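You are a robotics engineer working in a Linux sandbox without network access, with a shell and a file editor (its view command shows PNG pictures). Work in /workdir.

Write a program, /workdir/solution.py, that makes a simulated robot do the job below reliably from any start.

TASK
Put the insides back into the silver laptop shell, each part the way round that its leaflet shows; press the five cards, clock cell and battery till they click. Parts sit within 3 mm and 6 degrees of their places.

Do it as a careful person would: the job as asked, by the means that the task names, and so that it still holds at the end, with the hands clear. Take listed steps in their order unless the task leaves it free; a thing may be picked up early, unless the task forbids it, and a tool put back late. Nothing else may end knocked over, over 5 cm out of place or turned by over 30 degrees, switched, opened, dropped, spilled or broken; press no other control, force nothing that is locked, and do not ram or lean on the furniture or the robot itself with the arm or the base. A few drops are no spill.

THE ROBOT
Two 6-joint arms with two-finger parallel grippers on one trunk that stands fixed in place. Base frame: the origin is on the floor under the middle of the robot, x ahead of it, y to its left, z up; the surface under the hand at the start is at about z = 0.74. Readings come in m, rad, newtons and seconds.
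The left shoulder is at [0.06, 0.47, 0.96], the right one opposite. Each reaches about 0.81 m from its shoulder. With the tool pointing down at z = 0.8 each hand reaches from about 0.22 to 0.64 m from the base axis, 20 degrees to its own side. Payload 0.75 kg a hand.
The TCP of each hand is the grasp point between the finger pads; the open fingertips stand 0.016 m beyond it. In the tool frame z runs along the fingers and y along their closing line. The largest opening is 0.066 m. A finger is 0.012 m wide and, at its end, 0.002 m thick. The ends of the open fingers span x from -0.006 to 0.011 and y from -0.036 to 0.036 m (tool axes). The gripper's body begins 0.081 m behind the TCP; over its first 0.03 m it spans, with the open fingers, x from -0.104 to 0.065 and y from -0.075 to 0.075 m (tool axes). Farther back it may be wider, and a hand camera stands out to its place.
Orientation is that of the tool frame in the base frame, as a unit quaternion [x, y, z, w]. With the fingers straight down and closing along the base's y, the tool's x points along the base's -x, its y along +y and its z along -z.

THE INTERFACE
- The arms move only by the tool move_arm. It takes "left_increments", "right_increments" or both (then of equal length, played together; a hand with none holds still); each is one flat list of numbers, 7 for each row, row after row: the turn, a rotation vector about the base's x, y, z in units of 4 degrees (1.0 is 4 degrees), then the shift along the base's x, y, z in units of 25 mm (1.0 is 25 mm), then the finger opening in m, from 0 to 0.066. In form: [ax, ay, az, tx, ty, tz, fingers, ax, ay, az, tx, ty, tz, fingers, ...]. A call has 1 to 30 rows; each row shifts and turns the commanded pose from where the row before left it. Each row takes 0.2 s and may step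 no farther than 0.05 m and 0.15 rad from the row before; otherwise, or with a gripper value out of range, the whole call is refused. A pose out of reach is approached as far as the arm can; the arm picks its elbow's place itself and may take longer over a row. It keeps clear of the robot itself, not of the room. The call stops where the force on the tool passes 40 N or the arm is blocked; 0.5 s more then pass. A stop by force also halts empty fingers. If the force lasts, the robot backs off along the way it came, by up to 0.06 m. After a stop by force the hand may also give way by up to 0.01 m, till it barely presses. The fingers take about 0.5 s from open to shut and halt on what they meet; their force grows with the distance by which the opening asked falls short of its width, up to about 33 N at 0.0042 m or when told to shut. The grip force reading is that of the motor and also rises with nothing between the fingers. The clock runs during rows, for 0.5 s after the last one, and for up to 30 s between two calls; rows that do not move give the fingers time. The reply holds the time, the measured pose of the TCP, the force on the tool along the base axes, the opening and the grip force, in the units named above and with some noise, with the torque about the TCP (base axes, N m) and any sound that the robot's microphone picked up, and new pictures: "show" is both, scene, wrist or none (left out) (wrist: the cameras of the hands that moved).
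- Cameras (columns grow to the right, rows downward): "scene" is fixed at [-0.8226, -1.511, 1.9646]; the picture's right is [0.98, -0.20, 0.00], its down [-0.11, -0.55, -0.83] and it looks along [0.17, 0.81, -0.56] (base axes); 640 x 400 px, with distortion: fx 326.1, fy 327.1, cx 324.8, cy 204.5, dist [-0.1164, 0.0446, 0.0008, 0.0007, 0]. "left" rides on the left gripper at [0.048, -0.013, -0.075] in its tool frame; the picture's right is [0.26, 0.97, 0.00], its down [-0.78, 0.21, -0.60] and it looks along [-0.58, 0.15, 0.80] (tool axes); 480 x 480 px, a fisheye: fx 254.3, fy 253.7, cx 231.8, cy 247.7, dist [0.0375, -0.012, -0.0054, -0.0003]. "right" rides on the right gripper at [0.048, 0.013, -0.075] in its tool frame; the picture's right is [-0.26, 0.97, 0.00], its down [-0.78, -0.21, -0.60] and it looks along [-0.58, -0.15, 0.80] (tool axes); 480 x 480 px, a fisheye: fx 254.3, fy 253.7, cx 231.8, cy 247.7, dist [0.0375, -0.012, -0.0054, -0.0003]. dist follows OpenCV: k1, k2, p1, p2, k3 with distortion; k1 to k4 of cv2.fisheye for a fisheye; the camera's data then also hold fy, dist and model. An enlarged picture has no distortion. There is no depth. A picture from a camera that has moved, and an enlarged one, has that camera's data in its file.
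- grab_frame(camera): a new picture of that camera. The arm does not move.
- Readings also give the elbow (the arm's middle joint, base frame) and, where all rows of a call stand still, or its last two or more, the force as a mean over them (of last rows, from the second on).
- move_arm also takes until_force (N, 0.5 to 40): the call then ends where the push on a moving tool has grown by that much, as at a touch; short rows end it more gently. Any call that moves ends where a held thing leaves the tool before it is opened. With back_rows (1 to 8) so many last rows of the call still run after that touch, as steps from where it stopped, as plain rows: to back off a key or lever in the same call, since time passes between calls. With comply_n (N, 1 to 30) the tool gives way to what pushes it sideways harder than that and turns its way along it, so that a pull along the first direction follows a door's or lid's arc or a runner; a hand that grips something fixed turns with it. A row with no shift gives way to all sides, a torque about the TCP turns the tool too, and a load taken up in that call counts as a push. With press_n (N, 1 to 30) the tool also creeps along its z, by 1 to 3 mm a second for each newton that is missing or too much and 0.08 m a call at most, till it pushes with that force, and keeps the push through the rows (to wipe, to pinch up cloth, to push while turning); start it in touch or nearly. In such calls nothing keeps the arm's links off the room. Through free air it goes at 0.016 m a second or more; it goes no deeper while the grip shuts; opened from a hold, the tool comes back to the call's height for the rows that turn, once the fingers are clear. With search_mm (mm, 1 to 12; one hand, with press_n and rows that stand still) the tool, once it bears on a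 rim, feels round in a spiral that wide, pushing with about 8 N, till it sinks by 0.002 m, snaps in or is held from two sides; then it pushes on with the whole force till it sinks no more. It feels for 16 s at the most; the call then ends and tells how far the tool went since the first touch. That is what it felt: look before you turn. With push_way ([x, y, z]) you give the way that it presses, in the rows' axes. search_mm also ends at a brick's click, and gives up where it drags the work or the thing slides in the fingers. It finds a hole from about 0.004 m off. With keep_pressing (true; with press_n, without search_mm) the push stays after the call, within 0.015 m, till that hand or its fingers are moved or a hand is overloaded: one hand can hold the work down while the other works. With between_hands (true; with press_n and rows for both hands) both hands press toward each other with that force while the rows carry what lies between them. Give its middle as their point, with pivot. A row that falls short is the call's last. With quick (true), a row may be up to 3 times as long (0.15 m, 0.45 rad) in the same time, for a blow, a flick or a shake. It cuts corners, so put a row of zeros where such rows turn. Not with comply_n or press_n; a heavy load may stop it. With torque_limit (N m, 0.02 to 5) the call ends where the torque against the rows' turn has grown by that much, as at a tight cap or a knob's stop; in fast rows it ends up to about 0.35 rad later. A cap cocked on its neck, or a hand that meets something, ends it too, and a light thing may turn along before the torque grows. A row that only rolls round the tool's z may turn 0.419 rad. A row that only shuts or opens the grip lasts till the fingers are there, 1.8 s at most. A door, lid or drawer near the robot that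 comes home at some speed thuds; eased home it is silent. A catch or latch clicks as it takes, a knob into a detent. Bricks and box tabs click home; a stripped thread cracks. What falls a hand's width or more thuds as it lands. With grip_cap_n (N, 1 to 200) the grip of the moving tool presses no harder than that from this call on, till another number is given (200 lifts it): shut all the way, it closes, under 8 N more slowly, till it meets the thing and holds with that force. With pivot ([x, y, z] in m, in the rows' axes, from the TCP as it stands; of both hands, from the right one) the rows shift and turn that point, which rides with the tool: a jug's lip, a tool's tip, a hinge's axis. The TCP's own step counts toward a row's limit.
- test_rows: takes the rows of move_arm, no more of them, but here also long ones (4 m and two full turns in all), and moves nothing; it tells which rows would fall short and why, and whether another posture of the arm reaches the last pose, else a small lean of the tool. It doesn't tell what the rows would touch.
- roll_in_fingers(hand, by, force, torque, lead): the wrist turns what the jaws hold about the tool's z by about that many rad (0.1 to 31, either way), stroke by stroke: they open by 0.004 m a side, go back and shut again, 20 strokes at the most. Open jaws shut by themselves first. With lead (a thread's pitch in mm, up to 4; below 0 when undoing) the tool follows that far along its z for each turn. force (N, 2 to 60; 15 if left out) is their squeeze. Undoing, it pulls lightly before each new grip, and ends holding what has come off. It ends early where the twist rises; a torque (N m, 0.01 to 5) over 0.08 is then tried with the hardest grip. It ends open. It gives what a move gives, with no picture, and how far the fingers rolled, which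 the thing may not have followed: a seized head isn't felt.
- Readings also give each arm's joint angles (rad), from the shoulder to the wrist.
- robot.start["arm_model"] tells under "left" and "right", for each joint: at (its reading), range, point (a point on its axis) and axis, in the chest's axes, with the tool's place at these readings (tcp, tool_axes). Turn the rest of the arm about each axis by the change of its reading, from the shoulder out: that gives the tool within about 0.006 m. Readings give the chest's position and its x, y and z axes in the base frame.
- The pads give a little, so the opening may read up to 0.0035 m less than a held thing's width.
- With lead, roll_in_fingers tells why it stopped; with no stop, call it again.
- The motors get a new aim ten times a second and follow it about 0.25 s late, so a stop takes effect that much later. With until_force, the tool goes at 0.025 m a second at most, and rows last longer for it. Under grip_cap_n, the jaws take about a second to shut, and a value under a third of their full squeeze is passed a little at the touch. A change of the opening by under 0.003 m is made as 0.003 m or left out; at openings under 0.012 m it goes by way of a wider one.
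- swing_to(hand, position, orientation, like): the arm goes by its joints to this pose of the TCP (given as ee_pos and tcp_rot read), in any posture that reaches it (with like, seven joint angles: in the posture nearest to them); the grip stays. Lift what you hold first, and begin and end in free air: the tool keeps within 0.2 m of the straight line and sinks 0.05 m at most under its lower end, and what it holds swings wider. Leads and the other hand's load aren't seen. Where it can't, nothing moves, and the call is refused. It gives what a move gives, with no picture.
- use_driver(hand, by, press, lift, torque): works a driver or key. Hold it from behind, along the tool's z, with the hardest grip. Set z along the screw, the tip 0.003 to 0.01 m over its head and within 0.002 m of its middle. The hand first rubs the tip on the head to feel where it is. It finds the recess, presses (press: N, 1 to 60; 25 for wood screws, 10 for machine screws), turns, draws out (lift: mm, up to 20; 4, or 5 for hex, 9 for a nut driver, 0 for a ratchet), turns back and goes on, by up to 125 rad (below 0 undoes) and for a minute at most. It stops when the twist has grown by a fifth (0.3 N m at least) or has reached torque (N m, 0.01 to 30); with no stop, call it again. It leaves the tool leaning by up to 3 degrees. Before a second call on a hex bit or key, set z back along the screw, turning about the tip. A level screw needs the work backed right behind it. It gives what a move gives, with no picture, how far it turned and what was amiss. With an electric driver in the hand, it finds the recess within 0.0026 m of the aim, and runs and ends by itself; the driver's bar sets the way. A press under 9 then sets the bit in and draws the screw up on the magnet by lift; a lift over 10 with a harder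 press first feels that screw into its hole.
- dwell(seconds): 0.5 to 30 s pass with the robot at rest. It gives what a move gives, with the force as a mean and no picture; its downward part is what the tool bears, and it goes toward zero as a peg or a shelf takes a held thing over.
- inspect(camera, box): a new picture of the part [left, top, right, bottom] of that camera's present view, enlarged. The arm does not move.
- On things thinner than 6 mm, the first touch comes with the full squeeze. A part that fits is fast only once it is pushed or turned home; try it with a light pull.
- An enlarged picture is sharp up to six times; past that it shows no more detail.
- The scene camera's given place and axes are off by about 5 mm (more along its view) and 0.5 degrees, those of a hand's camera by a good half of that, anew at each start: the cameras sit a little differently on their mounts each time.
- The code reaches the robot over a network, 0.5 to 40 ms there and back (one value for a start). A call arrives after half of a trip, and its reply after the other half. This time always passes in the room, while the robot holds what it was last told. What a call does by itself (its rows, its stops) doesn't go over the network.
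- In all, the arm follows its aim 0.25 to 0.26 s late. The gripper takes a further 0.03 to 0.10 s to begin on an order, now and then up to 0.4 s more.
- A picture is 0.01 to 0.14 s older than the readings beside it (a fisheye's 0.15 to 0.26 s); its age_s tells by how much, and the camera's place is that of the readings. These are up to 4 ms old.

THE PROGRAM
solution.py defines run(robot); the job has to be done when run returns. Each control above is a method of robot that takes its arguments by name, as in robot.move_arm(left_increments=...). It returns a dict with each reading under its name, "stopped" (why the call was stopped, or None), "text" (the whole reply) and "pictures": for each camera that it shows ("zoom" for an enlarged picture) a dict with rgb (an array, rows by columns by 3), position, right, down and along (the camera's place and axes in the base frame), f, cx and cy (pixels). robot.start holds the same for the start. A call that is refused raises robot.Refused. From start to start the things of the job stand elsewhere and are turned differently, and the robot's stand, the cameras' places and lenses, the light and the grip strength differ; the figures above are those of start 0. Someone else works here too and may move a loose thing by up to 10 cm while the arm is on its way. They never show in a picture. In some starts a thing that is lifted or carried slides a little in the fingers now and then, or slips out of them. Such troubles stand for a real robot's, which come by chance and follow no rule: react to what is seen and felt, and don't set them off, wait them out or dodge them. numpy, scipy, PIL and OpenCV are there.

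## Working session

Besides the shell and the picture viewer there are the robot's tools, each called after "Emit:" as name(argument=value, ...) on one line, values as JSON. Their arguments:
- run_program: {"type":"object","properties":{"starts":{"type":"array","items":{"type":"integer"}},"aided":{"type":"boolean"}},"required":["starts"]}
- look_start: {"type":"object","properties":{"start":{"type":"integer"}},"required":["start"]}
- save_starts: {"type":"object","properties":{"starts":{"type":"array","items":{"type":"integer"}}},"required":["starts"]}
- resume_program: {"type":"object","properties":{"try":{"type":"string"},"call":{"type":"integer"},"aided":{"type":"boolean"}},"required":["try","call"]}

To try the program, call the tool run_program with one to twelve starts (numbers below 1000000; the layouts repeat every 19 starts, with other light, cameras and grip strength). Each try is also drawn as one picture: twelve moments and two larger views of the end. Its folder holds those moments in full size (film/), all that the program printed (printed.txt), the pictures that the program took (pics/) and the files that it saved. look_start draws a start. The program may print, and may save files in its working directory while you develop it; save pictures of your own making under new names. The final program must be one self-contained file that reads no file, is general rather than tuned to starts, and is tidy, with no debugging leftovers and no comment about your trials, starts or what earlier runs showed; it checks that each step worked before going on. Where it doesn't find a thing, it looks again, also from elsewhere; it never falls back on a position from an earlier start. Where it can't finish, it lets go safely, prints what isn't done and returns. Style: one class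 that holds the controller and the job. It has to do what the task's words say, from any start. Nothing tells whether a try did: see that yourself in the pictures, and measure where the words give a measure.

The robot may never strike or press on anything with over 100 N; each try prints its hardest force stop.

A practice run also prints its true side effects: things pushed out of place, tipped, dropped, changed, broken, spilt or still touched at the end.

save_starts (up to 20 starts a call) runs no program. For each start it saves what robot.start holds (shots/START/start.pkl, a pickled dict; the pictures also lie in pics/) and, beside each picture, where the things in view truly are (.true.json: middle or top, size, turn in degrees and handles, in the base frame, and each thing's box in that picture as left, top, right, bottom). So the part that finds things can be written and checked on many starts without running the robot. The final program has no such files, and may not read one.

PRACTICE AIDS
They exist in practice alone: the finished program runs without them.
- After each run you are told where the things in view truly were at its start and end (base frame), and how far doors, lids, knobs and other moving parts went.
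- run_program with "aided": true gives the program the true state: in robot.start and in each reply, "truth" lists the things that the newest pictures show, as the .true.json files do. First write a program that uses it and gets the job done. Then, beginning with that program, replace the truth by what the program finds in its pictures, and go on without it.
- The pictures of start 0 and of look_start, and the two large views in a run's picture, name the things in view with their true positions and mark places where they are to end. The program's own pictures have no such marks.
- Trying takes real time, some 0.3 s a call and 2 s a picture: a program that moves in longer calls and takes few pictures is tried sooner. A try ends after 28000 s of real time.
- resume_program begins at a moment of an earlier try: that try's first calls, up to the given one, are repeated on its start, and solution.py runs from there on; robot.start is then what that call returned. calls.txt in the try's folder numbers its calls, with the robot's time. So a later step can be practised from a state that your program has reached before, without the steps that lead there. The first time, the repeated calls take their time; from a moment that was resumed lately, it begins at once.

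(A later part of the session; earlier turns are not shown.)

```bash
cd /workdir; cat src/m_motion.py src/z_job.py
```

```text
WIDEST = .066
TABLE = .74
TIP = pose((.003, 0, .0165))
LENS = {'left': np.array([.045, -.013, -.0915]), 'right': np.array([.045, .013, -.0915])}
LANDMARKS = MM * np.array([(-115, 80, 8), (110, 85, 8), (-115, -25, 8), (135, -90, 8), (55, -80, 8), (45, 45, 8), (-80, -95, 8)])
POSTURES = (0, 5), (0, -20), (0, 42), (70, 18), (140, -8), (-70, 30), (-140, -8), (0, 30), (35, 42)
ERROR_SPREAD = np.r_[np.tile([.02, .01, .01, .04, .04, .04, .003, .003, .003, .006, .006, .006], 2), .1, .1, .001, .0002, .0002, .2]
SWEEP = (.29, .13), (.48, .11), (.67, .11), (.67, .32), (.48, .32), (.29, .32), (.29, .53), (.48, .53), (.67, .53)
# Points of the gripper that have to keep before the face of the robot's stand, or above its top and the arms' bases on it.
BULK = MM * np.array([*product((-105, 55), (-20, 20), (-110, -134, -158)), *product((-24, 21), (-65, 65), (-35, -78, -121))])
STAND, STAND_TOP, BASE_TOP = .181, .845, .891
TUCKED = .3, 1.85, 0, 1
PARKED = {hand: pose((.3, SHOULDER[hand][1], .93), tool_axes(0)) for hand in HANDS}


class LaptopAssembler:
    """Puts the parts back into the laptop. A step that does not work out raises a RuntimeError and is tried anew."""

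    def __init__(self, robot):
        self.robot = robot
        self.reading = robot.start
        self.troubles = RuntimeError, ValueError, cv2.error, robot.Refused
        self.offsets = {hand: np.zeros(6) for hand in HANDS}
        self.mount = {hand: np.eye(4) for hand in HANDS}
        self.optics = {hand: (picture['f'], (picture['cx'], picture['cy']), self.lens(hand, picture))
                       for hand in HANDS for picture in [robot.start['pictures'][hand]]}
        self.table = TABLE
        self.shell = SimpleNamespace(kind='shell', solids=SHAPES['shell'], pose=None)
        self.parts = []
        for kind, base, x, y, z, yaw in STEPS:
            base = next(thing for thing in (self.shell, *self.parts) if thing.kind == base)
            self.parts.append(SimpleNamespace(kind=kind, solids=SHAPES[kind], pose=None, base=base, placed=False, clicked=False,
                                              trouble='its turn did not come', lying=None, shunned=[], misses=0,
                                              home=flat(x * MM, y * MM, z * MM, yaw * DEG)))
        self.clutter = []
        self.mat = None
        self.bare = []
        self.barred = []
        self.tried_berths = []
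        self.dropped = set()
        self.clicks = 0
        self.held = {hand: None for hand in HANDS}
        self.light = {hand: 0 for hand in HANDS}
        self.blur = {hand: 5 * MM for hand in HANDS}
        self.opening = {hand: WIDEST for hand in HANDS}
        self.aim = {hand: self.joints(hand) + slack(hand, self.joints(hand))[0] for hand in HANDS}

    # Moving. All poses are those of the point between the fingertips.

    def joints(self, hand):
        rough = np.array(self.reading[hand + '_joint angles'])[[0, 1, 3, 4, 5, 6]] * MIRROR[hand]
        tool = pose(self.reading[hand + '_ee_pos'], Rotation.from_quat(self.reading[hand + '_tcp_rot']).as_matrix())
        fine = backward(hand, tool, rough)
        return fine if np.abs(fine - rough).max() < .03 else rough

    def tip(self, hand):
        return forward(hand, self.joints(hand) + self.offsets[hand])[0] @ TIP

    def solve(self, hand, tip, near=None):
        return backward(hand, tip @ inverse(TIP), near) - self.offsets[hand]

    def line(self, hand, goals, pace, start=None, near=None):
        """Joint angles along straight lines through the goals, one set for each row."""
        start, path = (self.tip(hand), [self.joints(hand)]) if start is None else (start, [near])
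        for goal in goals:
            step = difference(goal, start)
            count = int(max(norm(step[:3]) / pace, norm(step[3:]) / min(.11, 10 * pace))) + 1
            for share in np.arange(1, count + 1) / count:
                path.append(self.solve(hand, nudged(start, step * share), path[-1]))
                if np.isnan(path[-1]).any():
                    raise RuntimeError('out of reach')
            start = goal
        return path[1:]

    def play(self, hand, path, push=None, opening=None, wait=0, free=True, **options):
        """Follows joint angles, aiming ahead by the joints' sag and friction and by the force to push with."""
        if opening is not None:
            self.opening[hand] = float(np.clip(opening, 0, WIDEST))
        start = before = self.joints(hand)
        sense, aims = np.zeros(6), []
        for q, force in zip(path, np.broadcast_to(np.zeros(3) if push is None else push, (len(path), 3))):
            sense = np.clip(sense + (q - before) / .0007, -1, 1)
            sag, band = slack(hand, q)
            aims.append(q + sag + band * sense + force @ forward(hand, q)[1][:3] / STIFFNESS)
            before = q
        stopped = self.send(hand, aims + [aims[-1] if aims else self.aim[hand]] * wait, options)
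        q = self.joints(hand)
        sag, band = slack(hand, q)
        if free and not stopped:
            slid = (q - start) * sense > .0015
            lead = self.aim[hand] - q - sag
            self.aim[hand] = self.aim[hand] + .7 * (np.where(slid, band * sense, np.clip(lead, -band, band)) - lead)
        return stopped

    def send(self, hand, aims, options):
        rows, before = [], forward(hand, self.aim[hand])[0]
        for aim in aims:
            after = forward(hand, aim)[0]
            step = difference(after, before)
            count = int(max(norm(step[:3]) / .048, norm(step[3:]) / .145)) + 1
            rows += [[*step[3:] / count / (4 * DEG), *step[:3] / count / .025, self.opening[hand]]] * count
            before = after
        for first in range(0, len(rows), 30):
            increments = [float(value) for row in rows[first:first + 30] for value in row]
            self.reading = self.robot.move_arm(**{hand + '_increments': increments}, **options)
            self.clicks += any(sound in self.reading['text'] for sound in ('snap', 'click'))
            if self.reading['stopped']:
                self.aim[hand] = self.joints(hand)
                if self.held[hand] and 'left the tool' in self.reading['stopped']:
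                    self.lose(hand)
                return self.reading['stopped']
        self.aim[hand] = aims[-1]

    def move(self, hand, *goals, pace=.02, **options):
        return self.play(hand, self.line(hand, goals, pace), **options)

    def steering(self, hand, goal):
        """What the held part, or else the fingertips, lack to a goal in x, y, z and turn, and the joint steps for each of these.
        The shoulder does the upright part, and the wrist, which has the least friction, the rest."""
        place = self.tip(hand) @ self.held[hand].place if self.held[hand] else self.tip(hand)
        tool, jacobian = forward(hand, self.joints(hand) + self.offsets[hand])
        jacobian[:3] += np.cross(jacobian[3:].T, (place - tool)[:3, 3]).T
        steps, rows = np.eye(6)[:, [1, 3, 4, 5]], [0, 1, 2, 5]
        return difference(goal, place)[rows], steps @ np.linalg.inv((jacobian @ steps)[rows])

    def bearing(self, hand):
        """The upward force that the shoulder feels, its own friction included."""
        force = np.array(self.reading.get(hand + '_mean force', self.reading[hand + '_ft_force']))
        lever = apply(self.tip(hand), (0, 0, -HAND)) - SHOULDER[hand]
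        return force[2] - lever[2] * (force[:2] @ lever[:2]) / (lever[:2] @ lever[:2])

    def hover(self, hand, tip):
        """Comes down slowly to a pose; gives the bearing beyond which the hand can be taken to touch something."""
        self.move(hand, tip, pace=.004, wait=2)
        heavy = self.held[hand] and HANDLING[self.held[hand].part.kind].squeeze > 50
        return np.clip(self.bearing(hand), 0 if heavy else 2.2, 4) + 2.5

    def lower(self, hand, goal, stop, rim, touch):
        """Lets the hand down to a height over a goal, or till it touches, and gives the height reached.
        It is lined up with the goal by the time that it passes the height of a rim."""
        patience = 5
        for _ in range(40):
            miss, steps = self.steering(hand, goal)
            height = -miss[2]
            if height < stop + .4 * MM or self.bearing(hand) > touch:
                break
            sink = min(height - stop, max(1.1 * MM, (height - (rim if height > rim - 1.5 * MM else max(stop, 0))) / 2))
            if height < rim - 1.5 * MM and self.held[hand]:
                miss *= 0
            elif patience and rim < height < rim + 2.5 * MM and norm(miss[:2]) + .02 * abs(miss[3]) > .45 * MM:
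                sink, patience = 0, patience - 1
            self.send(hand, [self.aim[hand] + steps @ (miss * (.7, .7, 0, .7) - (0, 0, sink, 0))] * 3, {})
            if "robot's body" in self.reading['text']:
                self.barred.append(self.tip(hand))
                raise RuntimeError('the arm would meet the robot')
        return height

    def hop(self, hand, goal, rise):
        """Lifts the hand a little and leaves it ready to come down toward a goal."""
        miss, steps = self.steering(hand, goal)
        aim = self.aim[hand] + steps @ (miss * (1, 1, 0, 1) + (0, 0, rise, 0))
        over = aim + steps[:, 2] * 1.5 * MM - 2 * slack(hand, self.joints(hand))[1] * (0, 1, 0, 0, 0, 0)
        self.send(hand, [over, over, (over + aim) / 2, aim, aim, aim], {})

    def headroom(self, hand, tips):
        """How far the gripper keeps from the robot's own stand, as a share of a safe distance."""
        x, y, z = np.moveaxis(apply(tips, BULK), -1, 0)
        top = np.where(np.abs(y - SHOULDER[hand][1]) < .06, BASE_TOP, STAND_TOP)
        return np.minimum(np.maximum((x - STAND) / .02, (z - top) / .04).min(-1), 1)

    def allowed(self, hand, tips, margin=.02):
        """Whether the arm reaches poses with its gripper clear of the table and of the robot's own stand."""
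        free = self.headroom(hand, tips) > 0
        for tip in self.barred:
            free &= (norm((tips - tip)[..., :3, 3]) > .04) | (norm(norm((tips - tip)[..., :3, :3])) > .3)
        lowest = (tips[..., 2, :3] @ BODY.T).min(-1) + tips[..., 2, 3]
        return free & (lowest > self.table + .022) & (leeway(self.solve(hand, tips)) > margin)

    def ceiling(self, points, reach):
        """A height that is safely above all that lies within reach of some points."""
        tops = [apply(thing.pose, corners(thing.solids))[:, 2].max() for thing in self.things(*self.clutter)
                if norm(points[..., :2] - thing.pose[:2, 3]).min() < reach]
        top = max(tops, default=self.table)
        return top + np.clip(.6 * (top - self.table), .018, .035)

    def bulk(self, hand, tips):
        """Points of a hand and of its load at some poses."""
        hold = self.held[hand]
        load = [apply(hold.place, corners(hold.part.solids))] if hold else []
        return apply(tips, np.vstack([gripper(self.opening[hand]), *load]))

    def brushes(self, hand, tips):
        """Whether a hand or its load would come near the leaflet at some poses."""
        return clearance(self.bulk(hand, tips), [thing for thing in self.clutter if thing.kind == 'leaflet']) < .012

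    def raised(self, hand, tip, height):
        """A pose with the hand and its load above a height, drawn in as far as the arm's reach needs."""
        rise = max(0, height - self.bulk(hand, tip)[:, 2].min())
        inward = unit((SHOULDER[hand] - tip[:3, 3]) * (1, 1, 0))
        for back in np.arange(0, .15, .005):
            goal = shifted(tip, UP * rise + inward * back)
            if leeway(self.solve(hand, goal)) > -.01:
                return goal
        return tip

    def arc(self, hand, start, goal, first, height):
        """Joint angles along a straight line above a height, with the wrist turning the way that its joints allow."""
        last = self.solve(hand, goal)
        if np.isnan(last).any():
            raise RuntimeError('out of reach')
        count = int(max(norm(goal[:3, 3] - start[:3, 3]) / .035, np.abs(last - first).max() / .12)) + 1
        path = []
        for share in np.arange(1, count + 1) / count:
            q = first + share * (last - first)
            axes = forward(hand, q + self.offsets[hand])[0][:3, :3]
            straight = self.solve(hand, self.raised(hand, pose(start[:3, 3] + share * (goal - start)[:3, 3], axes), height), q)
            path.append(straight if leeway(straight) > -.01 else q)
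        return path

    def crossing(self, hand, start, goal, first, height):
        """An arc or, where the leaflet stands in its way, three of them by way of poses with the arm drawn in."""
        path = self.arc(hand, start, goal, first, height)
        if self.brushes(hand, np.array([forward(hand, q + self.offsets[hand])[0] @ TIP for q in path])).any():
            stops = [self.raised(hand, forward(hand, np.r_[q[0], TUCKED, q[5]])[0] @ TIP, height) for q in (first, path[-1])]
            path = [first]
            for before, after in pairwise([start, *stops, goal]):
                path += self.arc(hand, before, after, path[-1], height)
        return path

    def travel(self, hand, goal, **options):
        """Takes a hand to a pose, above everything on the table and with the other hand out of the way."""
        other = HANDS[hand == 'left']
        if norm(self.tip(other)[:2, 3] - goal[:2, 3]) < .36 and norm(self.tip(other)[:3, 3] - PARKED[other][:3, 3]) > .05:
            self.travel(other, PARKED[other])
        start = self.tip(hand)
        step = difference(goal, start)
        if norm(step[:2]) < .012 and norm(step[3:]) < .15:
            return self.move(hand, goal, **options)
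        hold = self.held[hand]
        reach = .12 + (norm(corners(hold.part.solids)).max() if hold else .08)
        height = max(self.table + (.042 if hold else .075), self.ceiling(np.linspace(start[:2, 3], goal[:2, 3], 20), reach))
        first, last = (self.raised(hand, tip, height) for tip in (start, goal))
        path = self.line(hand, [first, first], .015) if first[2, 3] > start[2, 3] else []
        path += self.crossing(hand, first, last, path[-1] if path else self.joints(hand), height)
        path += self.line(hand, [last, goal], .015, last, path[-1]) if last[2, 3] > goal[2, 3] else []
        if self.play(hand, path, **options):
            raise RuntimeError('the %s arm was stopped on its way' % hand)

    # The job.

    def done(self, part):
        return part.placed and (part.clicked or part.kind not in CLICKING)

    def let_go(self):
        """Puts down whatever is held, where it was taken from, and lifts the hands."""
        for hand in HANDS:
            with suppress(*self.troubles):
                if self.held[hand]:
                    self.put_down(hand, self.held[hand].part.pose)
            with suppress(*self.troubles):
                if self.held[hand]:
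                    self.release(hand)
                elif self.tip(hand)[2, 3] < self.table + .04:
                    self.withdraw(hand)

    def recover(self, part):
        """After a setback: frees the hands and looks how things stand."""
        self.let_go()
        with suppress(*self.troubles):
            home = (part.base.pose @ part.home)[:3, 3]
            self.follow_shell((self.shell.pose[:3, 3] + 2 * home) / 3)
            if part.pose is not None and not part.lying and norm(part.pose[:2, 3] - home[:2]) < .008:
                self.inspect(part)

    def work_on(self, part):
        """Goes on with one part until it is done or has had too many setbacks."""
        attempts, patience = (32, 8) if part.kind in PLATES or part.lying else (14, 6)
        setbacks = presses = 0
        for _ in range(attempts):
            try:
                if part.placed and presses < 2:
                    presses += 1
                    self.press(part)
                else:
                    part.trouble, presses = 'it would not go into its place', 0
                    self.clear_place(part)
                    self.pair_off(part)
                    self.locate(part)
                    (self.coax if part.kind in PLATES else self.fetch)(part)
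            except self.troubles as trouble:
                part.trouble, setbacks = str(trouble), setbacks + 1
                self.recover(part)
            if self.done(part) or setbacks >= patience or part.pose is None:
                return

    def review(self):
        """Looks again at the parts that are neither latched nor covered."""
        for part in self.parts:
            if part.placed and part.kind not in (*CLICKING, *sum(UNDER.values(), [])):
                part.trouble = 'it has not stayed in its place'
                with suppress(*self.troubles):
                    self.inspect(part)

    def assemble(self):
        self.calibrate()
        for _ in range(3):
            self.sweep()
            for part in self.parts:
                if not self.done(part) and all(other.placed for other in self.parts if other.kind in UNDER.get(part.kind, [])):
                    if part.kind == 'caddy':
                        self.sweep()
                    self.work_on(part)
            self.review()
            if all(map(self.done, self.parts)):
                break

    def run(self):
        try:
            self.assemble()
        except self.troubles as trouble:
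            print('The work broke off: %s.' % trouble)
        self.let_go()
        for hand in HANDS:
            with suppress(*self.troubles):
                self.travel(hand, PARKED[hand], opening=WIDEST)
        for part in self.parts:
            if not self.done(part):
                print('Not done: the %s (%s).' % (part.kind, part.trouble))


def run(robot):
    LaptopAssembler(robot).run()
```

```bash
cd /workdir; cat src/q_handle.py
```

```text
    # Taking parts and putting them down.

    def middle(self, part, place=None):
        return apply(part.pose if place is None else place, UP * part.solids[0].high)

    def span(self, part):
        return .03 + 2 * norm(corners(part.solids)[:, :2]).max()

    def examine(self, part, wish=None):
        """Takes a close look at a part where it is thought to be; gives the view if it is there."""
        views = self.masked([self.look(self.middle(part), self.span(part) + .12 * bool(part.lying), wish=wish)], part)
        if part.lying and self.recognise(part.lying.kind, part.lying.pose, views, .012, refit).quality > .7:
            self.flatten(part, part.lying.pose)
        found = self.recognise(part.kind, part.pose, views, .012 if part.kind in PLATES else .005, refit)
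        if part.kind in FALLEN:
            there = found.quality > .6 and not face_up(views[0], self.recognise(FALLEN[part.kind], found.pose, views, .003))
        else:
            doubted = 'fallen ' + part.kind in FALLEN and part.kind in self.dropped
            there = face_up(views[0], found) if doubted else found.quality > .55
        if there:
            self.reshape(part, found.kind)
            self.update(part, found.pose)
            return views[0]

    def reshape(self, part, kind):
        part.kind, part.solids = kind, SHAPES[kind]

    def update(self, thing, place):
        """Notes a new pose of a thing, and of the parts that it holds."""
        change = place @ inverse(thing.pose)
        for member in self.assembly(thing):
            member.pose = squared(change @ member.pose)

    def glimpses(self, part):
        """Ever wider sets of views to seek a part in, beginning with none at all."""
        if part.pose is not None:
            x, y = part.pose[:2, 3]
            yield []
            for size in (.22, .38) if part.kind in self.dropped and self.span(part) < .12 else (.38,):
                yield [self.overview(x, y, size)]
        yield self.sweep()

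    def sight(self, part, views):
        return (not views or self.spot(part, views)) and self.examine(part)

    def salvage(self, part, views):
        """Seeks a part as lying on its back or side; if it does, takes one step toward righting it and says so."""
        kind = part.kind
        try:
            self.reshape(part, 'fallen ' + kind)
            if not self.sight(part, views):
                return False
            self.fetch(part)
            return True
        finally:
            self.reshape(part, kind)

    def locate(self, part, turns=6):
        """Finds a part: where it was last seen, else round about there, else anywhere on the table. Rights it if need be."""
        if part.lying and (self.examine(part) or self.examine(part, (60, 10))):
            return
        if part.lying:
            self.flatten(part, part.lying.pose)
        for views in self.glimpses(part):
            if self.sight(part, views):
                return
            if turns and part.kind in self.dropped and 'fallen ' + part.kind in FALLEN and self.salvage(part, views):
                return self.locate(part, turns - 1)
        part.pose = None
        self.dropped.add(part.kind)
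        raise RuntimeError('it was not found')

    def pair_off(self, part):
        """Of two like parts that are both loose, gives each the place that is its own or, if they are alike, the nearer one."""
        twins = [other for other in self.parts if other.kind == part.kind and not other.placed and other.pose is not None]
        if len(twins) < 2:
            return
        if part.kind == 'hinge':
            swap = 0
            for wish in (0, 5), (70, 15), (-70, 15):
                for twin, sign in zip(twins, (1, -1)):
                    view = self.examine(twin, wish)
                    if view:
                        swap += sign * handedness(view, twin.pose)
                    else:
                        self.locate(twin)
                if abs(swap) > 4:
                    break
        else:
            first, second = ((twin.base.pose @ twin.home - twin.pose)[:2, 3] for twin in twins)
            apart = (twins[0].pose - twins[1].pose)[:2, 3]
            swap = -apart @ (first - second + apart) * (part.kind == 'speaker')
        if swap > 0:
            twins[0].pose, twins[1].pose = twins[1].pose, twins[0].pose

    def follow_shell(self, point):
        """Measures the shell near a point; where it has moved far, finds it anew."""
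        try:
            self.register(self.shell, self.look(point, .24))
        except RuntimeError:
            before = self.shell.pose
            view = self.look(before[:3, 3], .46)
            for _, x, y, yaw in search('shell', survey(view, view.point, .36, .003), 3):
                self.update(self.shell, flat(x, y, 0, wrap(2 * (yaw - yaw_of(before))) / 2) @ pose(UP * self.table, before[:3, :3]))
                with suppress(RuntimeError):
                    self.register(self.shell, view)
                    return
            self.update(self.shell, before)

    def register(self, base, view, without=None):
        """Measures the shell or the board, with all that it holds, afresh in a view; gives its pose as it appears there."""
        members, before = self.assembly(base, without), base.pose
        focus = before @ pose(apply(inverse(before), view.point) * (1, 1, 0))
        solids = [solid for member in members for solid in moved(member.solids, inverse(focus) @ member.pose)
                  if solid.outline.min(0).max() < view.size and solid.outline.max(0).min() > -view.size]
        for error in (2 * MM, 8 * MM):
            found = fit(solids, focus, self.masked([view], *members), [error, error, .0015, .006, .006, 6 * error], 2 * error)
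            if found.quality > .5 and found.count > 25:
                break
        else:
            raise RuntimeError('the %s is not where it was' % base.kind)
        change = inverse(focus) @ found.pose
        self.update(self.shell, focus @ flat(*change[:2, 3], 0, yaw_of(change)) @ inverse(focus) @ self.shell.pose)
        return found.pose @ inverse(focus) @ before

    def pinch(self, hand, part):
        self.play(hand, [], opening=0, wait=1, grip_cap_n=HANDLING[part.kind].squeeze)
        return self.reading[hand + '_finger_gap']

    def measure_hold(self, hand, again=False):
        """Looks how the held part lies in the fingers. Once that is known, it can only have slid between the pads."""
        hold, tip, error = self.held[hand], self.tip(hand), .002 if again else .003
        view = self.snapshot(hand, self.middle(hold.part, tip @ hold.place), self.span(hold.part))
        doubt, closing = doubts(hold.part.kind, error, error, .08, .08), np.square(hold.place[1, :3])
        if again:
            doubt = doubt * np.sqrt(np.abs(np.r_[1 - closing, closing])) + .3 * MM * np.repeat([1, 2 / self.span(hold.part)], 3)
        found = refit(hold.part.solids, tip @ hold.place, [view], doubt, 2 * error)
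        change = difference(found.pose, tip @ hold.place)
        if found.quality > (.33 if norm(change[:3]) < 2.5 * MM and norm(change[3:]) < 5 * DEG else .45):
            hold.place = inverse(tip) @ found.pose
        elif not hold.part.lying:
            raise RuntimeError('it is not in the fingers as it should be')

    def pick(self, part, leg):
        hand = leg.hand
        gaps = np.minimum(leg.width + MM * np.array([14, 10, 7, 5, 3.5]), WIDEST)
        rooms = clearance(apply(part.pose @ leg.tip, np.array([gripper(gap) for gap in gaps])) + UP * 2 * MM, self.things(part), 1.5 * MM)
        opening = max(gaps[rooms.argmax()], .012)
        depth = min(corners(part.solids)[:, 2].max() - leg.tip[2, 3], .014)
        self.travel(hand, shifted(part.pose @ leg.tip, UP * (depth + .014)), opening=opening, wait=3)
        view = self.snapshot(hand, self.middle(part), self.span(part))
        found = refit(part.solids, part.pose, self.masked([view], part), doubts(part.kind, .003, .002, .02, .04))
        if found.quality > (.35 if part.lying else .5):
            self.update(part, found.pose)
        elif not leg.rough:
            raise RuntimeError('it has moved')
        goal = part.pose @ leg.tip
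        touch = self.hover(hand, shifted(goal, UP * max(depth + .003, .006)))
        stop = -2.5 * MM * min(2, part.misses + (part.kind in (*CARDS, *FALLEN) and part.pose[2, 3] < self.table + PEDESTAL - 3 * MM))
        height = self.lower(hand, goal, stop, depth if opening < leg.width + .006 else -2 * MM, touch)
        if not stop - MM < height < 2.5 * MM:
            self.hop(hand, goal, 3 * MM)
            self.lower(hand, goal, stop, -2 * MM, touch)
        gap = self.pinch(hand, part)
        if not max(.002, leg.width - (.025 if leg.rough else .008)) < gap < leg.width + .005:
            part.misses += 1
            self.release(hand, opening)
            raise RuntimeError('the fingers missed it')
        part.misses = 0
        place = inverse(self.tip(hand)) @ part.pose
        place[1, 3] = inverse(leg.tip)[1, 3]
        self.held[hand], part.placed = SimpleNamespace(part=part, place=place, width=min(leg.width, gap + .0035)), False

    def lose(self, hand):
        hold, self.held[hand] = self.held[hand], None
        place = self.tip(hand) @ hold.place
        hold.part.pose = flat(*place[:2, 3], self.surface(place[:3, 3], hold.part), yaw_of(place))
        self.dropped.add(hold.part.kind)
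        raise RuntimeError('it slipped out of the fingers')

    def release(self, hand, opening=None):
        """Opens the fingers a little and draws them up."""
        hold, self.held[hand] = self.held[hand], None
        if hold:
            hold.part.pose = self.tip(hand) @ hold.place
        self.play(hand, [], opening=opening or max(hold.width + .0035, .012), wait=2, grip_cap_n=200)
        tip = self.tip(hand)
        self.move(hand, shifted(tip, UP * .006), pace=.002)
        self.move(hand, self.raised(hand, self.tip(hand), tip[2, 3] + .03), pace=.01)

    def put_down(self, hand, place):
        part, tip = self.held[hand].part, place @ inverse(self.held[hand].place)
        self.travel(hand, shifted(tip, UP * .012))
        self.lower(hand, place, -.01, 0, self.hover(hand, shifted(tip, UP * .005)))
        self.release(hand)
        if part.lying:
            part.pose = flat(*part.pose[:2, 3], place[2, 3], yaw_of(part.pose))

    def tip_over(self, hand):
        """Turns the held part on toward its proper side and lets go of it as low as the hand can get over free mat."""
        hold, start = self.held[hand], self.tip(hand)
        turned = pose(rotation=tool_axes(0, (76 if 'jack' in hold.part.kind else 112) * DEG - np.arcsin(start[2, 0])))
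        turned[2, 3] = max(.013 - apply(turned, BODY)[:, 2].min(), .003 - self.bulk(hand, turned)[:, 2].min())
        places = self.free_places(hold.part)
        places = places[places[:, 2, 3] < self.table + .002]
        tips = places @ turned
        costs = (self.strain(hand, flat(0, 0, .01) @ tips, True) + 5 * norm((tips - start)[:, :3, 3])
                 - 150 * clearance(places[:, None, :3, 3] - UP * .1, self.things(), self.span(hold.part) / 2 + .02))
        best = next((index for index in np.argsort(costs)[:np.isfinite(costs).sum()]
                     if clearance(self.bulk(hand, tips[index:index + 1]), self.things())[0] > .008), None)
        if best is None:
            raise RuntimeError('there is no room to turn it over')
        self.travel(hand, shifted(tips[best], UP * .008))
        self.move(hand, tips[best], pace=.002, wait=2)
        self.release(hand, hold.width + .014)
        hold.part.pose = flat(*hold.part.pose[:2, 3], self.table, yaw_of(places[best]))

    def dab(self, hand, goal, height, touch):
        """As long as the held part rests on a rim, sets it down again on a widening spiral."""
        hold, top = self.held[hand], height
        handling, overhang = HANDLING[hold.part.kind], -apply(inverse(hold.place), gripper(hold.width))[:, 2].min()
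        depth = handling.rim - handling.drop
        for count in range(1, 13):
            if height < max(handling.drop + .35 * depth, overhang + .9 * MM) or height < top - .7 * depth:
                break
            spot = nudged(goal, .3 * MM * np.sqrt(count) * np.array([np.cos(2.4 * count), np.sin(2.4 * count), 0, 0, 0, 0]))
            self.hop(hand, spot, 3.5 * MM)
            top, height = max(top, height), self.lower(hand, spot, -.004, height, touch)

    def rub(self, hand, goal):
        """Rubs a long part round on its rim, more firmly with each round, so that one end after the other drops in."""
        ring = np.array([turn(UP * angle)[0] for angle in np.arange(20) * np.pi / 10] + [np.zeros(3)] * 3)
        for force in (.7, 1.4, 2.1, 2.8):
            miss, _ = self.steering(hand, goal)
            if miss[2] > -2.5 * MM:
                break
            tip = shifted(self.tip(hand), (*miss[:2], 0))
            path = [self.solve(hand, shifted(tip, 1.5 * MM * ray)) for ray in ring]
            self.play(hand, path, push=force * np.cross(ring, UP) - 2 * UP, free=False)

    def insert(self, hand, home):
        """Brings the held part over its place, lines the two up by sight and feels it in."""
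        hold = self.held[hand]
        part, handling = hold.part, HANDLING[hold.part.kind]
        target, part.clicks = part.base.pose @ home, self.clicks
        self.travel(hand, shifted(target @ inverse(hold.place), UP * .026), wait=3)
        self.measure_hold(hand, again=True)
        view = self.snapshot(hand, target[:3, 3], max(self.span(part) + .04, .13))
        view = hide(view, [apply(self.tip(hand) @ hold.place, corners([solid])) for solid in part.solids])
        goal = self.register(part.base, view) @ home
        touch = self.hover(hand, shifted(goal @ inverse(hold.place), UP * (handling.rim + 4.5 * MM)))
        height = self.lower(hand, goal, -.004, handling.rim, touch)
        if part.kind == 'battery':
            self.rub(hand, goal)
        else:
            self.dab(hand, goal, height, touch)
        if part.lying:
            self.lay_down(hand)
        else:
            self.release(hand)

    def inspect(self, part):
        """Looks at a part and at what it sits on; tells whether it is in its place.
        A small part that will not click takes two views to show its height and tilt."""
        views, miss = [], inverse(part.base.pose @ part.home) @ part.pose
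        play = 2 if part.kind == 'battery' else 1.25 if part.placed else 1
        seats = [flat(0, 0, 0, yaw * DEG) for yaw in EQUAL_TURNS.get(part.kind, [0])]
        seat = min(seats, key=lambda seat: abs(yaw_of(inverse(seat) @ miss)))
        for wish in None, (90, 20):
            view = self.look(self.middle(part), self.span(part) + .03, wish=wish)
            local = self.register(part.base, view, part)
            views += self.masked([view], part)
            views[-1].camera = inverse(local @ part.home) @ view.camera
            fits = [method(part.solids, guess, views, doubts(part.kind, .003, .003, .08, .08), .005)
                    for method, guess in ((fit, seat), (refit, miss))]
            found = max(fits, key=lambda found: found.quality * found.count)
            miss = found.pose if found.quality > .5 else miss
            askew = abs(yaw_of(inverse(seat) @ miss)) * (part.kind != 'cell')
            height = apply(miss, level(part.solids[0], 0))[:, 2].max()
            part.placed = (found.quality > .5 and norm(miss[:2, 3]) < 2.2 * MM * play and askew < 4 * DEG * play
                           and (height < 3.2 * MM * play or part.kind == 'battery'))
            if part.placed and part.kind in (*CLICKING, *PLATES, 'board') or found.quality > .75 and norm(miss[:2, 3]) > 4 * MM:
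                break
        self.update(part, part.base.pose @ part.home @ (flat(*miss[:2, 3], 0, yaw_of(miss)) if part.placed else miss))
        return part.placed

    def loose(self, without):
        return [part for part in self.parts if part is not without and not part.placed and part.pose is not None]

    def put_aside(self, part, point):
        self.locate(part)
        if part.kind not in PINCHES:
            raise RuntimeError('the %s is in its way' % part.kind)
        self.fetch(part, point)

    def make_room(self, part):
        """Puts aside the loose part that lies nearest to one that is hemmed in."""
        point = part.pose[:3, 3]
        others = [other for other in self.loose(part) if other.kind in PINCHES and norm(other.pose[:3, 3] - point) < .24]
        if not others:
            raise RuntimeError('there is no way to bring it to its place')
        self.put_aside(min(others, key=lambda other: norm(other.pose[:3, 3] - point)), point)

    def clear_place(self, part):
        """Puts aside the loose parts that lie where one belongs."""
        own = part.lying or part
        home = part.base.pose @ own.home
        for other in self.loose(part):
            if clearance(apply(home, footprint(own.solids))[None] - UP * .02, [other])[0] < -2 * MM:
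                self.put_aside(other, home[:3, 3])

    def fetch(self, part, away=None):
        """One leg of a part's way. A grip with which that does not work out is shunned from then on."""
        leg = self.plan(part, away)
        if not leg:
            if away is not None:
                raise RuntimeError('the %s is in its way' % part.kind)
            return self.make_room(part)
        part.shunned.append(leg.tip)
        self.pick(part, leg)
        if self.deliver(part, leg, away):
            part.shunned.pop()

    def deliver(self, part, leg, away):
        """Puts the held part in its place or, failing that, somewhere better; tells whether it got there."""
        hand, hold = leg.hand, self.held[leg.hand]
        if leg.towed:
            self.move(hand, *flat(0, 0, .004) @ self.tow_path(part, leg.relay) @ inverse(hold.place), pace=.008)
            self.release(hand)
            return True
        self.move(hand, shifted(self.tip(hand), UP * .02), pace=.005)
        if part.kind in FALLEN and leg.relay is None:
            self.tip_over(hand)
            return True
        if not leg.rough and part.kind not in FALLEN:
            self.measure_hold(hand)
            options = ways(part.kind, [shifted(inverse(hold.place), UP * .9 * MM)], [hold.width], [0])
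            leg = self.route(part, options, np.where(np.array(HANDS) == hand, 0, np.inf)[:, None], away)
        if np.isfinite(leg.cost) and leg.relay is None:
            self.insert(hand, leg.home)
            return self.inspect(part)
        self.put_down(hand, part.pose if leg.relay is None else leg.relay)
        return leg.relay is not None

    def press(self, part):
        """Presses a part down with the shut fingers, harder and harder, until it clicks."""
        options = [part.pose @ pose(UP * corners(part.solids)[:, 2].max(), tool_axes(heading * DEG, lean * DEG))
                   for heading in range(0, 360, 30) for lean in range(-18, 49, 6)]
        tips = np.array([shifted(tip, UP * abs(tip[2, 0]) * 5 * MM) for tip in options])
        free = clearance(apply(tips, gripper(0)), self.things(part)) > 2 * MM
        costs = np.array([self.strain(hand, tips) + 4 * tips[:, 2, 0] ** 2 + np.where(free, 0, np.inf) for hand in HANDS])
        if not np.isfinite(costs).any():
            raise RuntimeError('it cannot be reached to press it')
        hand, tip = HANDS[costs.argmin() // len(tips)], tips[costs.argmin() % len(tips)]
        self.travel(hand, shifted(tip, UP * .02), opening=0, grip_cap_n=10)
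        self.hover(hand, shifted(tip, UP * .003))
        for force in (8, 13, 19, 25, 30):
            stopped = self.send(hand, [self.aim[hand]] * 8, dict(press_n=force, push_way=[0, 0, -1]))
            part.clicked = self.clicks > part.clicks
            if stopped or part.clicked:
                break
        self.move(hand, shifted(self.tip(hand), UP * .02), pace=.005)
        if not part.clicked:
            raise RuntimeError('it did not click')
```

```bash
cd /workdir; cat src/r_plates.py src/p_plan.py
```

```text
    # The caddy and the drive.

    def easiest(self, part, paths, costs, gap, margin):
        """Out of some paths for the fingertips, the easiest that an arm can follow without touching other things."""
        totals = []
        for hand in HANDS:
            smooth = np.abs(np.diff(self.solve(hand, paths), axis=1)).max((1, 2)) < 1.2
            totals.append(np.where(smooth, self.strain(hand, paths).mean(1) + costs, np.inf))
        for index in np.argsort(totals, axis=None)[:np.isfinite(totals).sum()]:
            hand, choice = divmod(index, len(paths))
            if clearance(apply(paths[choice], gripper(gap)), self.things(part), margin).min() >= margin:
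                return SimpleNamespace(hand=HANDS[hand], choice=choice, path=paths[choice], cost=totals[hand][choice], gap=gap)

    def floor_plan(self, part):
        """A function that tells how far points x + i y lie from other things, and one that tells how far from the mat's edge."""
        step, maps = .002, np.zeros((2, 900, 900), np.uint8)
        for thing in self.things(part):
            for solid in thing.solids:
                cv2.fillConvexPoly(maps[0], np.int32(np.rint((apply(thing.pose, level(solid, 0))[:, :2] + (0, .9)) / step)), 1)
        cv2.fillConvexPoly(maps[1], np.int32((self.mat + (0, .9)) / step), 1)
        maps = [cv2.distanceTransform(mask, cv2.DIST_L2, 5) * step for mask in (1 - maps[0], maps[1])]
        return [lambda points, image=image: image[tuple(np.clip(np.rint(np.array([points.imag + .9, points.real]) / step), 0, 899).astype(int))]
                for image in maps]

    def berths(self, part):
        """Poses along the shell's rim where a plate can be tipped up, each with the easiest way to do that."""
        (length, _, _), (paths, costs), found = PLATES[part.kind], levers(part.kind, 15), []
        paths = np.concatenate([flat(-.006, 0, 0) @ paths[:, :1], paths], 1)
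        for side, (out, along) in enumerate([(.185, .1225), (.1225, .185)] * 2):
            for across in np.arange(.004 - along, along - .004, .012):
                place, grip = (self.shell.pose @ flat(0, 0, 0, side * np.pi / 2) @ flat(-out - length / 2, y, 0)
                               for y in (across, np.clip(across, .028 - along, along - .028)))
                tries = sum(norm((place - tried)[:3, 3]) < .04 for kind, tried in self.tried_berths if kind == part.kind)
                if tries < 3 and clearance(apply(place, footprint(part.solids))[None], self.things(part, self.shell))[0] > .004:
                    way = self.easiest(part, grip @ paths, costs, WIDEST, 1.5 * MM)
                    if way:
                        way.place, way.grip, way.cost = place, grip, way.cost + 4 * max(0, abs(across) + .06 - along) / .06
                        found.append(way)
        return found

    def pushing(self, part, side, places, heights):
        """The easiest way, if any, to push a plate toward a side, through poses that are turned to that side."""
        length, _, gap = halves(part.kind, side)
        rears = np.array([places[0] @ flat(-.005, 0, 0), *places]) @ flat(-length, 0, 0)
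        for shut in (False, True)[:1 + (norm(rears[-1, :3, 3] - rears[0, :3, 3]) < .09)]:
            tips, costs = pushers(part.kind, heights, shut)
            way = self.easiest(part, rears @ tips[:, None], costs, 0 if shut else gap, .6 * MM)
            if way:
                way.places = places
                return way

    def next_push(self, part, berths):
        """The first of the fewest steady pushes that take a plate to a berth, from a search over places scattered on the mat."""
        room, inland = self.floor_plan(part)
        outline = np.concatenate([np.linspace(a, b, 8, endpoint=False) for a, b in pairwise(
            np.array([(1, 1), (-1, 1), (-1, -1), (1, -1), (1, 1)]) * PLATES[part.kind][:2] / 2 @ (1, 1j))])
        known = np.array([(complex(*place[:2, 3]), yaw_of(place)) for place in (part.pose, *(berth.place for berth in berths))])
        random = np.random.default_rng(0).random((3, 90000))
        nodes = np.c_[.15 + .55 * random[0] + 1.4j * (random[1] - .5), 2 * np.pi * random[2]]
        edge = .3 * PLATES[part.kind][0]
        nodes = nodes[inland(nodes[:, 0]) > edge]
        for point in outline:
            nodes = nodes[room(nodes[:, 0] + np.exp(1j * nodes[:, 1]) * point) > .007]
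        detour = np.abs(nodes[:, 0] - known[0, 0]) + np.abs(nodes[:, :1] - known[1:, 0]).min(1)
        nodes = np.vstack([known, nodes[np.argsort(detour * random[0, :len(nodes)] ** .3)[:2000]]])
        ends = np.array([berth.cost / 3 for berth in berths])
        remaining = np.r_[0, ends, 1 + (3 * np.abs(nodes[len(known):, :1] - known[1:, 0]) + ends).min(1)]

        tips = np.concatenate([pushers(part.kind, (4.5,), shut)[0] for shut in (False, True)])
        places = level_poses(nodes[:, 0], np.exp(1j * nodes[:, 1]), self.table)[:, None]
        able = np.array([np.hstack([self.allowed(hand, places @ flat(0, 0, 0, side * np.pi / 2) @ flat(-halves(part.kind, side)[0], 0, 0) @ tips)
                                    for hand in HANDS]) for side in range(4)])
        queue, firsts, waiting = [(0, 0, 0, 0)], [None] * len(nodes), np.ones(len(nodes), bool)
        while queue:
            _, cost, here, before = heappop(queue)
            if not waiting[here]:
                continue
            way, angle = twist(nodes[before], nodes[here])
            side, across, _ = thrust(part.kind, way, angle)
            positions, headings = glide(nodes[before], way, angle, np.linspace(0, 1, int(abs(way) / .012) + 2))
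            push = here and self.pushing(part, side, level_poses(positions, headings * 1j ** side, self.table) @ flat(0, across, 0), (4.5, 7))
            if push is None:
                continue
            firsts[here], waiting[here] = firsts[before] or push, False
            if 0 < here < len(known):
                return firsts[here]
            way, angle = twist(nodes[here], nodes)
            side, across, slip = thrust(part.kind, way, angle)
            totals = cost + 1 + 3 * np.abs(way) + .5 * slip ** 2
            near = np.flatnonzero((slip < 1) & (np.abs(way) < .2) & waiting)
            near = near[(able[side[near], here] & able[side[near], near]).any(1)]
            positions, headings = glide(nodes[here], way[near], angle[near], np.linspace(0, 1, 11))
            rooms = room(positions[..., None] + headings[..., None] * outline).min(2)
            free = ((rooms >= np.minimum(np.linspace(rooms[:, 0], rooms[:, -1], 11).T - .002, .005)).all(1) & (rooms[:, 1:-2] > 0).all(1)
                    & (inland(positions) >= np.minimum(inland(positions[:, :1]), .9 * edge)).all(1))
            for index in near[free]:
                heappush(queue, (totals[index] + remaining[index], totals[index], index, here))

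    def shove(self, part, way):
        hand, first, places = way.hand, way.path[0], way.places
        self.travel(hand, shifted(first, UP * .025), opening=way.gap, grip_cap_n=200)
        touch = self.hover(hand, shifted(first, UP * .012))
        if self.lower(hand, first, 0, -1, touch) > 3 * MM:
            self.withdraw(hand)
            raise RuntimeError('the fingers met something beside it')
        self.move(hand, *way.path[1:], pace=.007, push=.7 * places[len(places) // 2, :3, 0], free=False)
        reached = places[norm(way.path[1:, :3, 3] - self.tip(hand)[:3, 3]).argmin()]
        self.withdraw(hand, -.004 * reached[:3, 0])
        self.update(part, reached @ inverse(places[0]) @ part.pose)

    def withdraw(self, hand, back=(0, 0, 0)):
        tip = shifted(self.tip(hand), back)
        self.move(hand, shifted(tip, UP * .004), self.raised(hand, tip, tip[2, 3] + .03), pace=.006)

    def stand_up(self, part, berth):
        """Presses a plate against the shell with one finger's pad, harder with each try, and tips it up on to its foot.
        The foot wedges the shell aside by about half the plate's thickness."""
        hand, ahead, (length, _, thickness) = berth.hand, berth.place[:3, 0], PLATES[part.kind]
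        vigour = min(1.4, 1 + .2 * sum(kind == part.kind for kind, _ in self.tried_berths))
        self.tried_berths.append((part.kind, berth.place))
        path = berth.grip @ levers(part.kind, 2)[0][berth.choice]
        offset = (part.pose - berth.place)[:3, 3] * (1, 1, 0)
        path = flat(*(offset - ahead * (offset @ ahead))) @ path
        first = shifted(path[0], ahead * (offset @ ahead - .006))
        self.travel(hand, shifted(first, UP * .025), opening=WIDEST, grip_cap_n=200)
        self.lower(hand, first, 0, -1, self.hover(hand, shifted(first, UP * .012)))
        self.move(hand, path[0], pace=.003, push=2 * ahead, free=False, wait=2)
        miss = (self.tip(hand) - path[0])[:3, 3]
        if abs(miss @ ahead) > .007:
            self.withdraw(hand, -.004 * ahead)
            raise RuntimeError('it does not lie against the shell')
        angles = np.radians(np.arange(2, 91, 2))[:, None]
        along, onward = ahead * np.cos(angles) - UP * np.sin(angles), ahead * np.sin(angles) + UP * np.cos(angles)
        push = along * np.interp(angles, np.radians([0, 60, 80, 90]), [3.5, 6, 5, 2]) + onward * np.cos(angles)
        rim = self.surface(apply(berth.place, (length / 2 + MM, 0, 0)), part) - self.table
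        overhang = np.maximum(0, thickness * np.sin(angles) - rim * np.abs(np.tan(angles)))
        yielding = vigour * thickness * np.interp(angles, np.radians([50, 90]), [0, .55])
        shifts = miss * (1, 1, 0) + ahead * (overhang + yielding)
        self.play(hand, [self.solve(hand, shifted(*step)) for step in zip(path[1:], shifts)], push=vigour * push, free=False, wait=2)
        self.move(hand, shifted(self.tip(hand), UP * .012), pace=.002)
        self.withdraw(hand)
        kind, lying = part.kind, flat(*offset) @ berth.place
        part.lying = SimpleNamespace(kind=kind, solids=part.solids, home=part.home, pose=lying)
        self.reshape(part, 'upright ' + kind)
        part.home = part.home @ flat(-SHORT[kind], 0, 0) @ tipped(kind, SLANT) @ upright(kind)
        part.pose = shifted(lying, -ahead * (offset @ ahead + thickness)) @ tipped(kind, np.pi / 2) @ upright(kind)
        before = self.shell.pose
        self.follow_shell(part.pose[:3, 3] + .1 * ahead)
        part.pose = self.shell.pose @ inverse(before) @ part.pose

    def flatten(self, part, place):
        vars(part).update(vars(part.lying), pose=place, lying=None)

    def lay_down(self, hand):
        """With a plate's foot on the ground, lets its other end down on the lower finger and draws that out from under it."""
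        hold, tip, gap = self.held[hand], self.tip(hand), .05
        part, kind = hold.part, hold.part.lying.kind
        place = tip @ hold.place @ inverse(upright(kind)) @ inverse(tipped(kind, SLANT))
        place = flat(*place[:2, 3], self.table + .004, yaw_of(place)) @ flat(min(SHORT[kind], .006), 0, 0)
        paths, costs = [], []
        for side, lean, last in product(SIDES, (0, 15, -15, 30), np.arange(2, 22, 1.5)):
            axes = turn([0, SLANT - np.pi / 2, 0]) @ tool_axes(side * np.pi / 2, lean * DEG)
            under = turn([0, SLANT, 0]) @ (.013, 0, gap / 2)
            way = [pose(apply(tipped(kind, angle), (-PLATES[kind][0] / 2, 0, 0)) + under, axes) for angle in np.radians(np.linspace(26, last, 5))]
            paths.append(place @ np.array(way + [shifted(way[-1], (-out, 0, 0)) for out in (.008, .016, .024)]))
            costs.append(last / 3 + 4 * norm(turn_vector(paths[-1][0, :3, :3] @ tip[:3, :3].T)))
        costs = np.where(np.isfinite(self.strain(hand, np.array(paths)).sum(1)), costs, np.inf)
        room = [cost if np.isinf(cost) else cost + 5e3 * (.0015 - clearance(apply(path, gripper(gap)), self.things(), .0015).min())
                for cost, path in zip(costs, paths)]
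        self.held[hand] = None
        self.flatten(part, place)
        self.play(hand, [], opening=gap, wait=3, grip_cap_n=200)
        self.move(hand, *paths[np.argmin(room)], pace=.004)
        self.withdraw(hand)

    def nudge(self, part):
        """Pushes a plate that lies on or near its place toward it, from the side where it stands out most."""
        home, best = part.base.pose @ part.home, []
        if abs(yaw_of(inverse(home) @ part.pose)) > 30 * DEG:
            raise RuntimeError('it lies across the shell')
        for side in range(4):
            frame, (length, width, _) = flat(0, 0, 0, side * np.pi / 2), halves(part.kind, side)
            rear = apply(inverse(home @ frame) @ part.pose @ frame, [(-length, -width, 0), (-length, width, 0)])
            out, across, height = -length - rear[:, 0].min(), rear[:, 1].mean(), max(0, rear[:, 2].mean())
            best.append((min(out, .003) + height / 2, side, home @ frame @ [flat(x, across, height) for x in np.linspace(-out, .002, 5)]))
        way = self.pushing(part, *max(best)[1:], (3, 4, 5, 6, 7, 8))
        if not way:
            raise RuntimeError('the fingers have no room to push it home')
        self.shove(part, way)

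    def coax(self, part):
        """One step for a plate that lies flat."""
        if np.all(np.abs(apply(inverse(self.shell.pose), part.pose[:3, 3])[:2]) < (.185, .1225)):
            self.nudge(part)
            self.inspect(part)
            return
        berths = self.berths(part)
        for berth in berths:
            miss = inverse(berth.place) @ part.pose
            if miss[0, 3] > -.015 and abs(miss[1, 3]) < .007 and abs(yaw_of(miss)) < 6 * DEG:
                return self.stand_up(part, berth)
        way = berths and self.next_push(part, berths)
        return self.shove(part, way) if way else self.make_room(part)

    # Planning.

    def strain(self, hand, tips, blind=False):
        """How awkward poses are for an arm and for its camera; infinite where it cannot take them."""
        above = flat(0, 0, .03) @ tips
        spare = np.minimum(leeway(self.solve(hand, tips)), leeway(self.solve(hand, above)) + .05)
        slant = np.arccos(tips[..., 2, :3] @ unit(LENS[hand]))
        cost = .08 / np.maximum(spare, .01) + np.square(np.maximum(0, slant / DEG - 40) / 15) + 5 * np.square(1 - self.headroom(hand, tips))
        return np.where((spare > .05) & (blind | (slant < 63 * DEG)) & self.allowed(hand, tips), cost, np.inf)

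    def crowding(self, part, place, options):
        """The cost of each grip on a part at a place, from the room that the fingers have there."""
        room = clearance(apply(place, options.points), self.things(part))
        return np.where(room > .1 * MM, .8 * MM / (np.maximum(room, 0) + .5 * MM), np.inf)

    def strains(self, places, options):
        """The strain by place, hand and grip."""
        return np.stack([self.strain(hand, places[..., None, :, :] @ options.tips, options.rough) for hand in HANDS], -2)

    def efforts(self, part, place, options):
        return self.strains(place, options) + self.crowding(part, place, options)

    def giving(self, part, home, options):
        """The cost by hand and grip of putting a part in its place. A fallen one is to be tipped over instead, which takes
        a grip that leans far back, best at the end that goes up; the jack always goes over toward its own x."""
        if part.kind not in FALLEN:
            return self.efforts(part, part.base.pose @ home, options)
        back = options.tips[:, :3, 0]
        able = (back[:, 2] > .38) & ((back[:, 0] < -.5) | (FALLEN[part.kind] != 'jack'))
        return np.tile(np.where(able, 7 - 12 * back[:, 2] + 40 * (back * options.tips[:, :3, 3]).sum(1), np.inf), (2, 1))

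    def free_places(self, part):
        """Poses where a part could be put down for a while, on the mat or on the shell's floor."""
        spots = [(x, y, 0) for x in np.arange(-.45, .46, .03) for y in np.arange(-.33, .34, .03) if abs(x) > .2 or abs(y) > .14]
        spots += [(x, y, .004) for x in np.arange(-.16, .17, .02) for y in np.arange(-.093, .1, .0155)]
        spots = [spot for spot in spots for x, y, _ in [apply(self.shell.pose, spot)]
                 if .245 < x < .68 and cv2.pointPolygonTest(self.mat, (x, y), True) > .045]
        places = self.shell.pose @ np.array([flat(*spot, yaw * DEG) for spot in spots for yaw in range(0, 360, 30)])
        points = apply(places, footprint(part.solids, max(.008, norm(corners(part.solids)).max() / 5))) - UP * .02
        fittings = SimpleNamespace(solids=self.shell.solids[1:], pose=self.shell.pose)
        free = clearance(points, [fittings, *self.things(part, self.shell)]) > .007
        return places[free & ((np.repeat(np.array(spots)[:, 2], 12) > 0) | (clearance(points, [self.shell]) > .007))]

    def tow_path(self, part, place):
        return np.array([nudged(part.pose, difference(place, part.pose) * share) for share in np.linspace(.1, 1, 7)])

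    def tow_places(self, part):
        """Poses that a part can be dragged to in a straight line, giving a wide berth to the hinges, which topple easily."""
        paths = np.array([self.tow_path(part, nudged(part.pose, (x, y, 0, 0, 0, yaw * DEG))) for x in np.arange(-.14, .03, .02)
                          for y in np.arange(-.24, .25, .03) for yaw in range(-60, 61, 15)])
        points = apply(paths, footprint(part.solids, .02)) - UP * .02
        wide = clearance(points, [other for other in self.loose(part) if other.kind == 'hinge'], .025)
        return paths[(clearance(points, self.things(part)).min(1) > .006) & (wide.min(1) >= wide[:, 0]), -1]

    def route(self, part, options, taking, away=None):
        """The cheapest next leg of a part's way: a hand, a grip, and the place to put it down at (None for its own).
        With `away` it is only to be put aside, far from that point."""
        rough, homes = options.rough[0], [part.home @ flat(0, 0, 0, yaw * DEG) for yaw in EQUAL_TURNS.get(part.kind, [0])]
        thin = FALLEN.get(part.kind, part.kind) in THIN
        aside, towed, detour = rough or away is not None, rough and part.kind in TOWING, 6 if thin else 3
        costs = taking + np.array([self.giving(part, home, options) for home in homes]) + (np.inf if aside else 0)
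        turned, hand, grip = np.unravel_index(costs.argmin(), costs.shape)
        best = SimpleNamespace(cost=costs.min(), hand=HANDS[hand], grip=grip, relay=None, home=homes[turned])
        places = [] if best.cost < detour + 2 else self.tow_places(part) if towed else self.free_places(part)
        if away is not None:
            places = places[(norm(places[:, :3, 3] - away) > .27) & (places[:, 2, 3] < self.table + .002)]
        if len(places):
            later = grips(part.kind)
            giving = np.min([self.giving(part, home, later) for home in homes], 0)
            giving = np.minimum(giving, 8 if aside and np.isfinite(giving).any() else np.inf) + later.costs
            hopes = np.concatenate([(self.strains(some, options) + taking).min((1, 2)) + (self.strains(some, later) + giving).min((1, 2))
                                    for some in np.array_split(places, len(places) // 40 + 1)])
            for count, index in enumerate(np.argsort(hopes)[:300]):
                if hopes[index] + detour >= best.cost or count > 20 and best.relay is not None:
                    break
                place = places[index]
                costs = taking + self.efforts(part, shifted(place, UP * 1.5 * MM * thin), options)
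                cost = costs.min() + (self.efforts(part, place, later) + giving).min() + detour
                if cost < best.cost:
                    hand, grip = np.unravel_index(costs.argmin(), costs.shape)
                    best = SimpleNamespace(cost=cost, hand=HANDS[hand], grip=grip, relay=place)
        best.tip, best.width, best.rough, best.towed = options.tips[best.grip], options.widths[best.grip], rough, towed
        return best

    def plan(self, part, away=None):
        """How to take a part and where to, if at all. One that cannot be pinched well is first brought nearer with a rough grip."""
        for rough in (False, True):
            options = grips(part.kind, rough)
            taking = self.efforts(part, part.pose, options) + options.costs
            taking += sum(2.5 * np.exp(-np.square(options.tips - tip).sum((1, 2)) / .2) for tip in part.shunned)
            keep = np.flatnonzero(np.isfinite(taking).any(0))
            if len(keep):
                options = SimpleNamespace(**{key: values[keep] for key, values in vars(options).items()})
                leg = self.route(part, options, taking[:, keep], away)
                if np.isfinite(leg.cost):
                    return leg
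```

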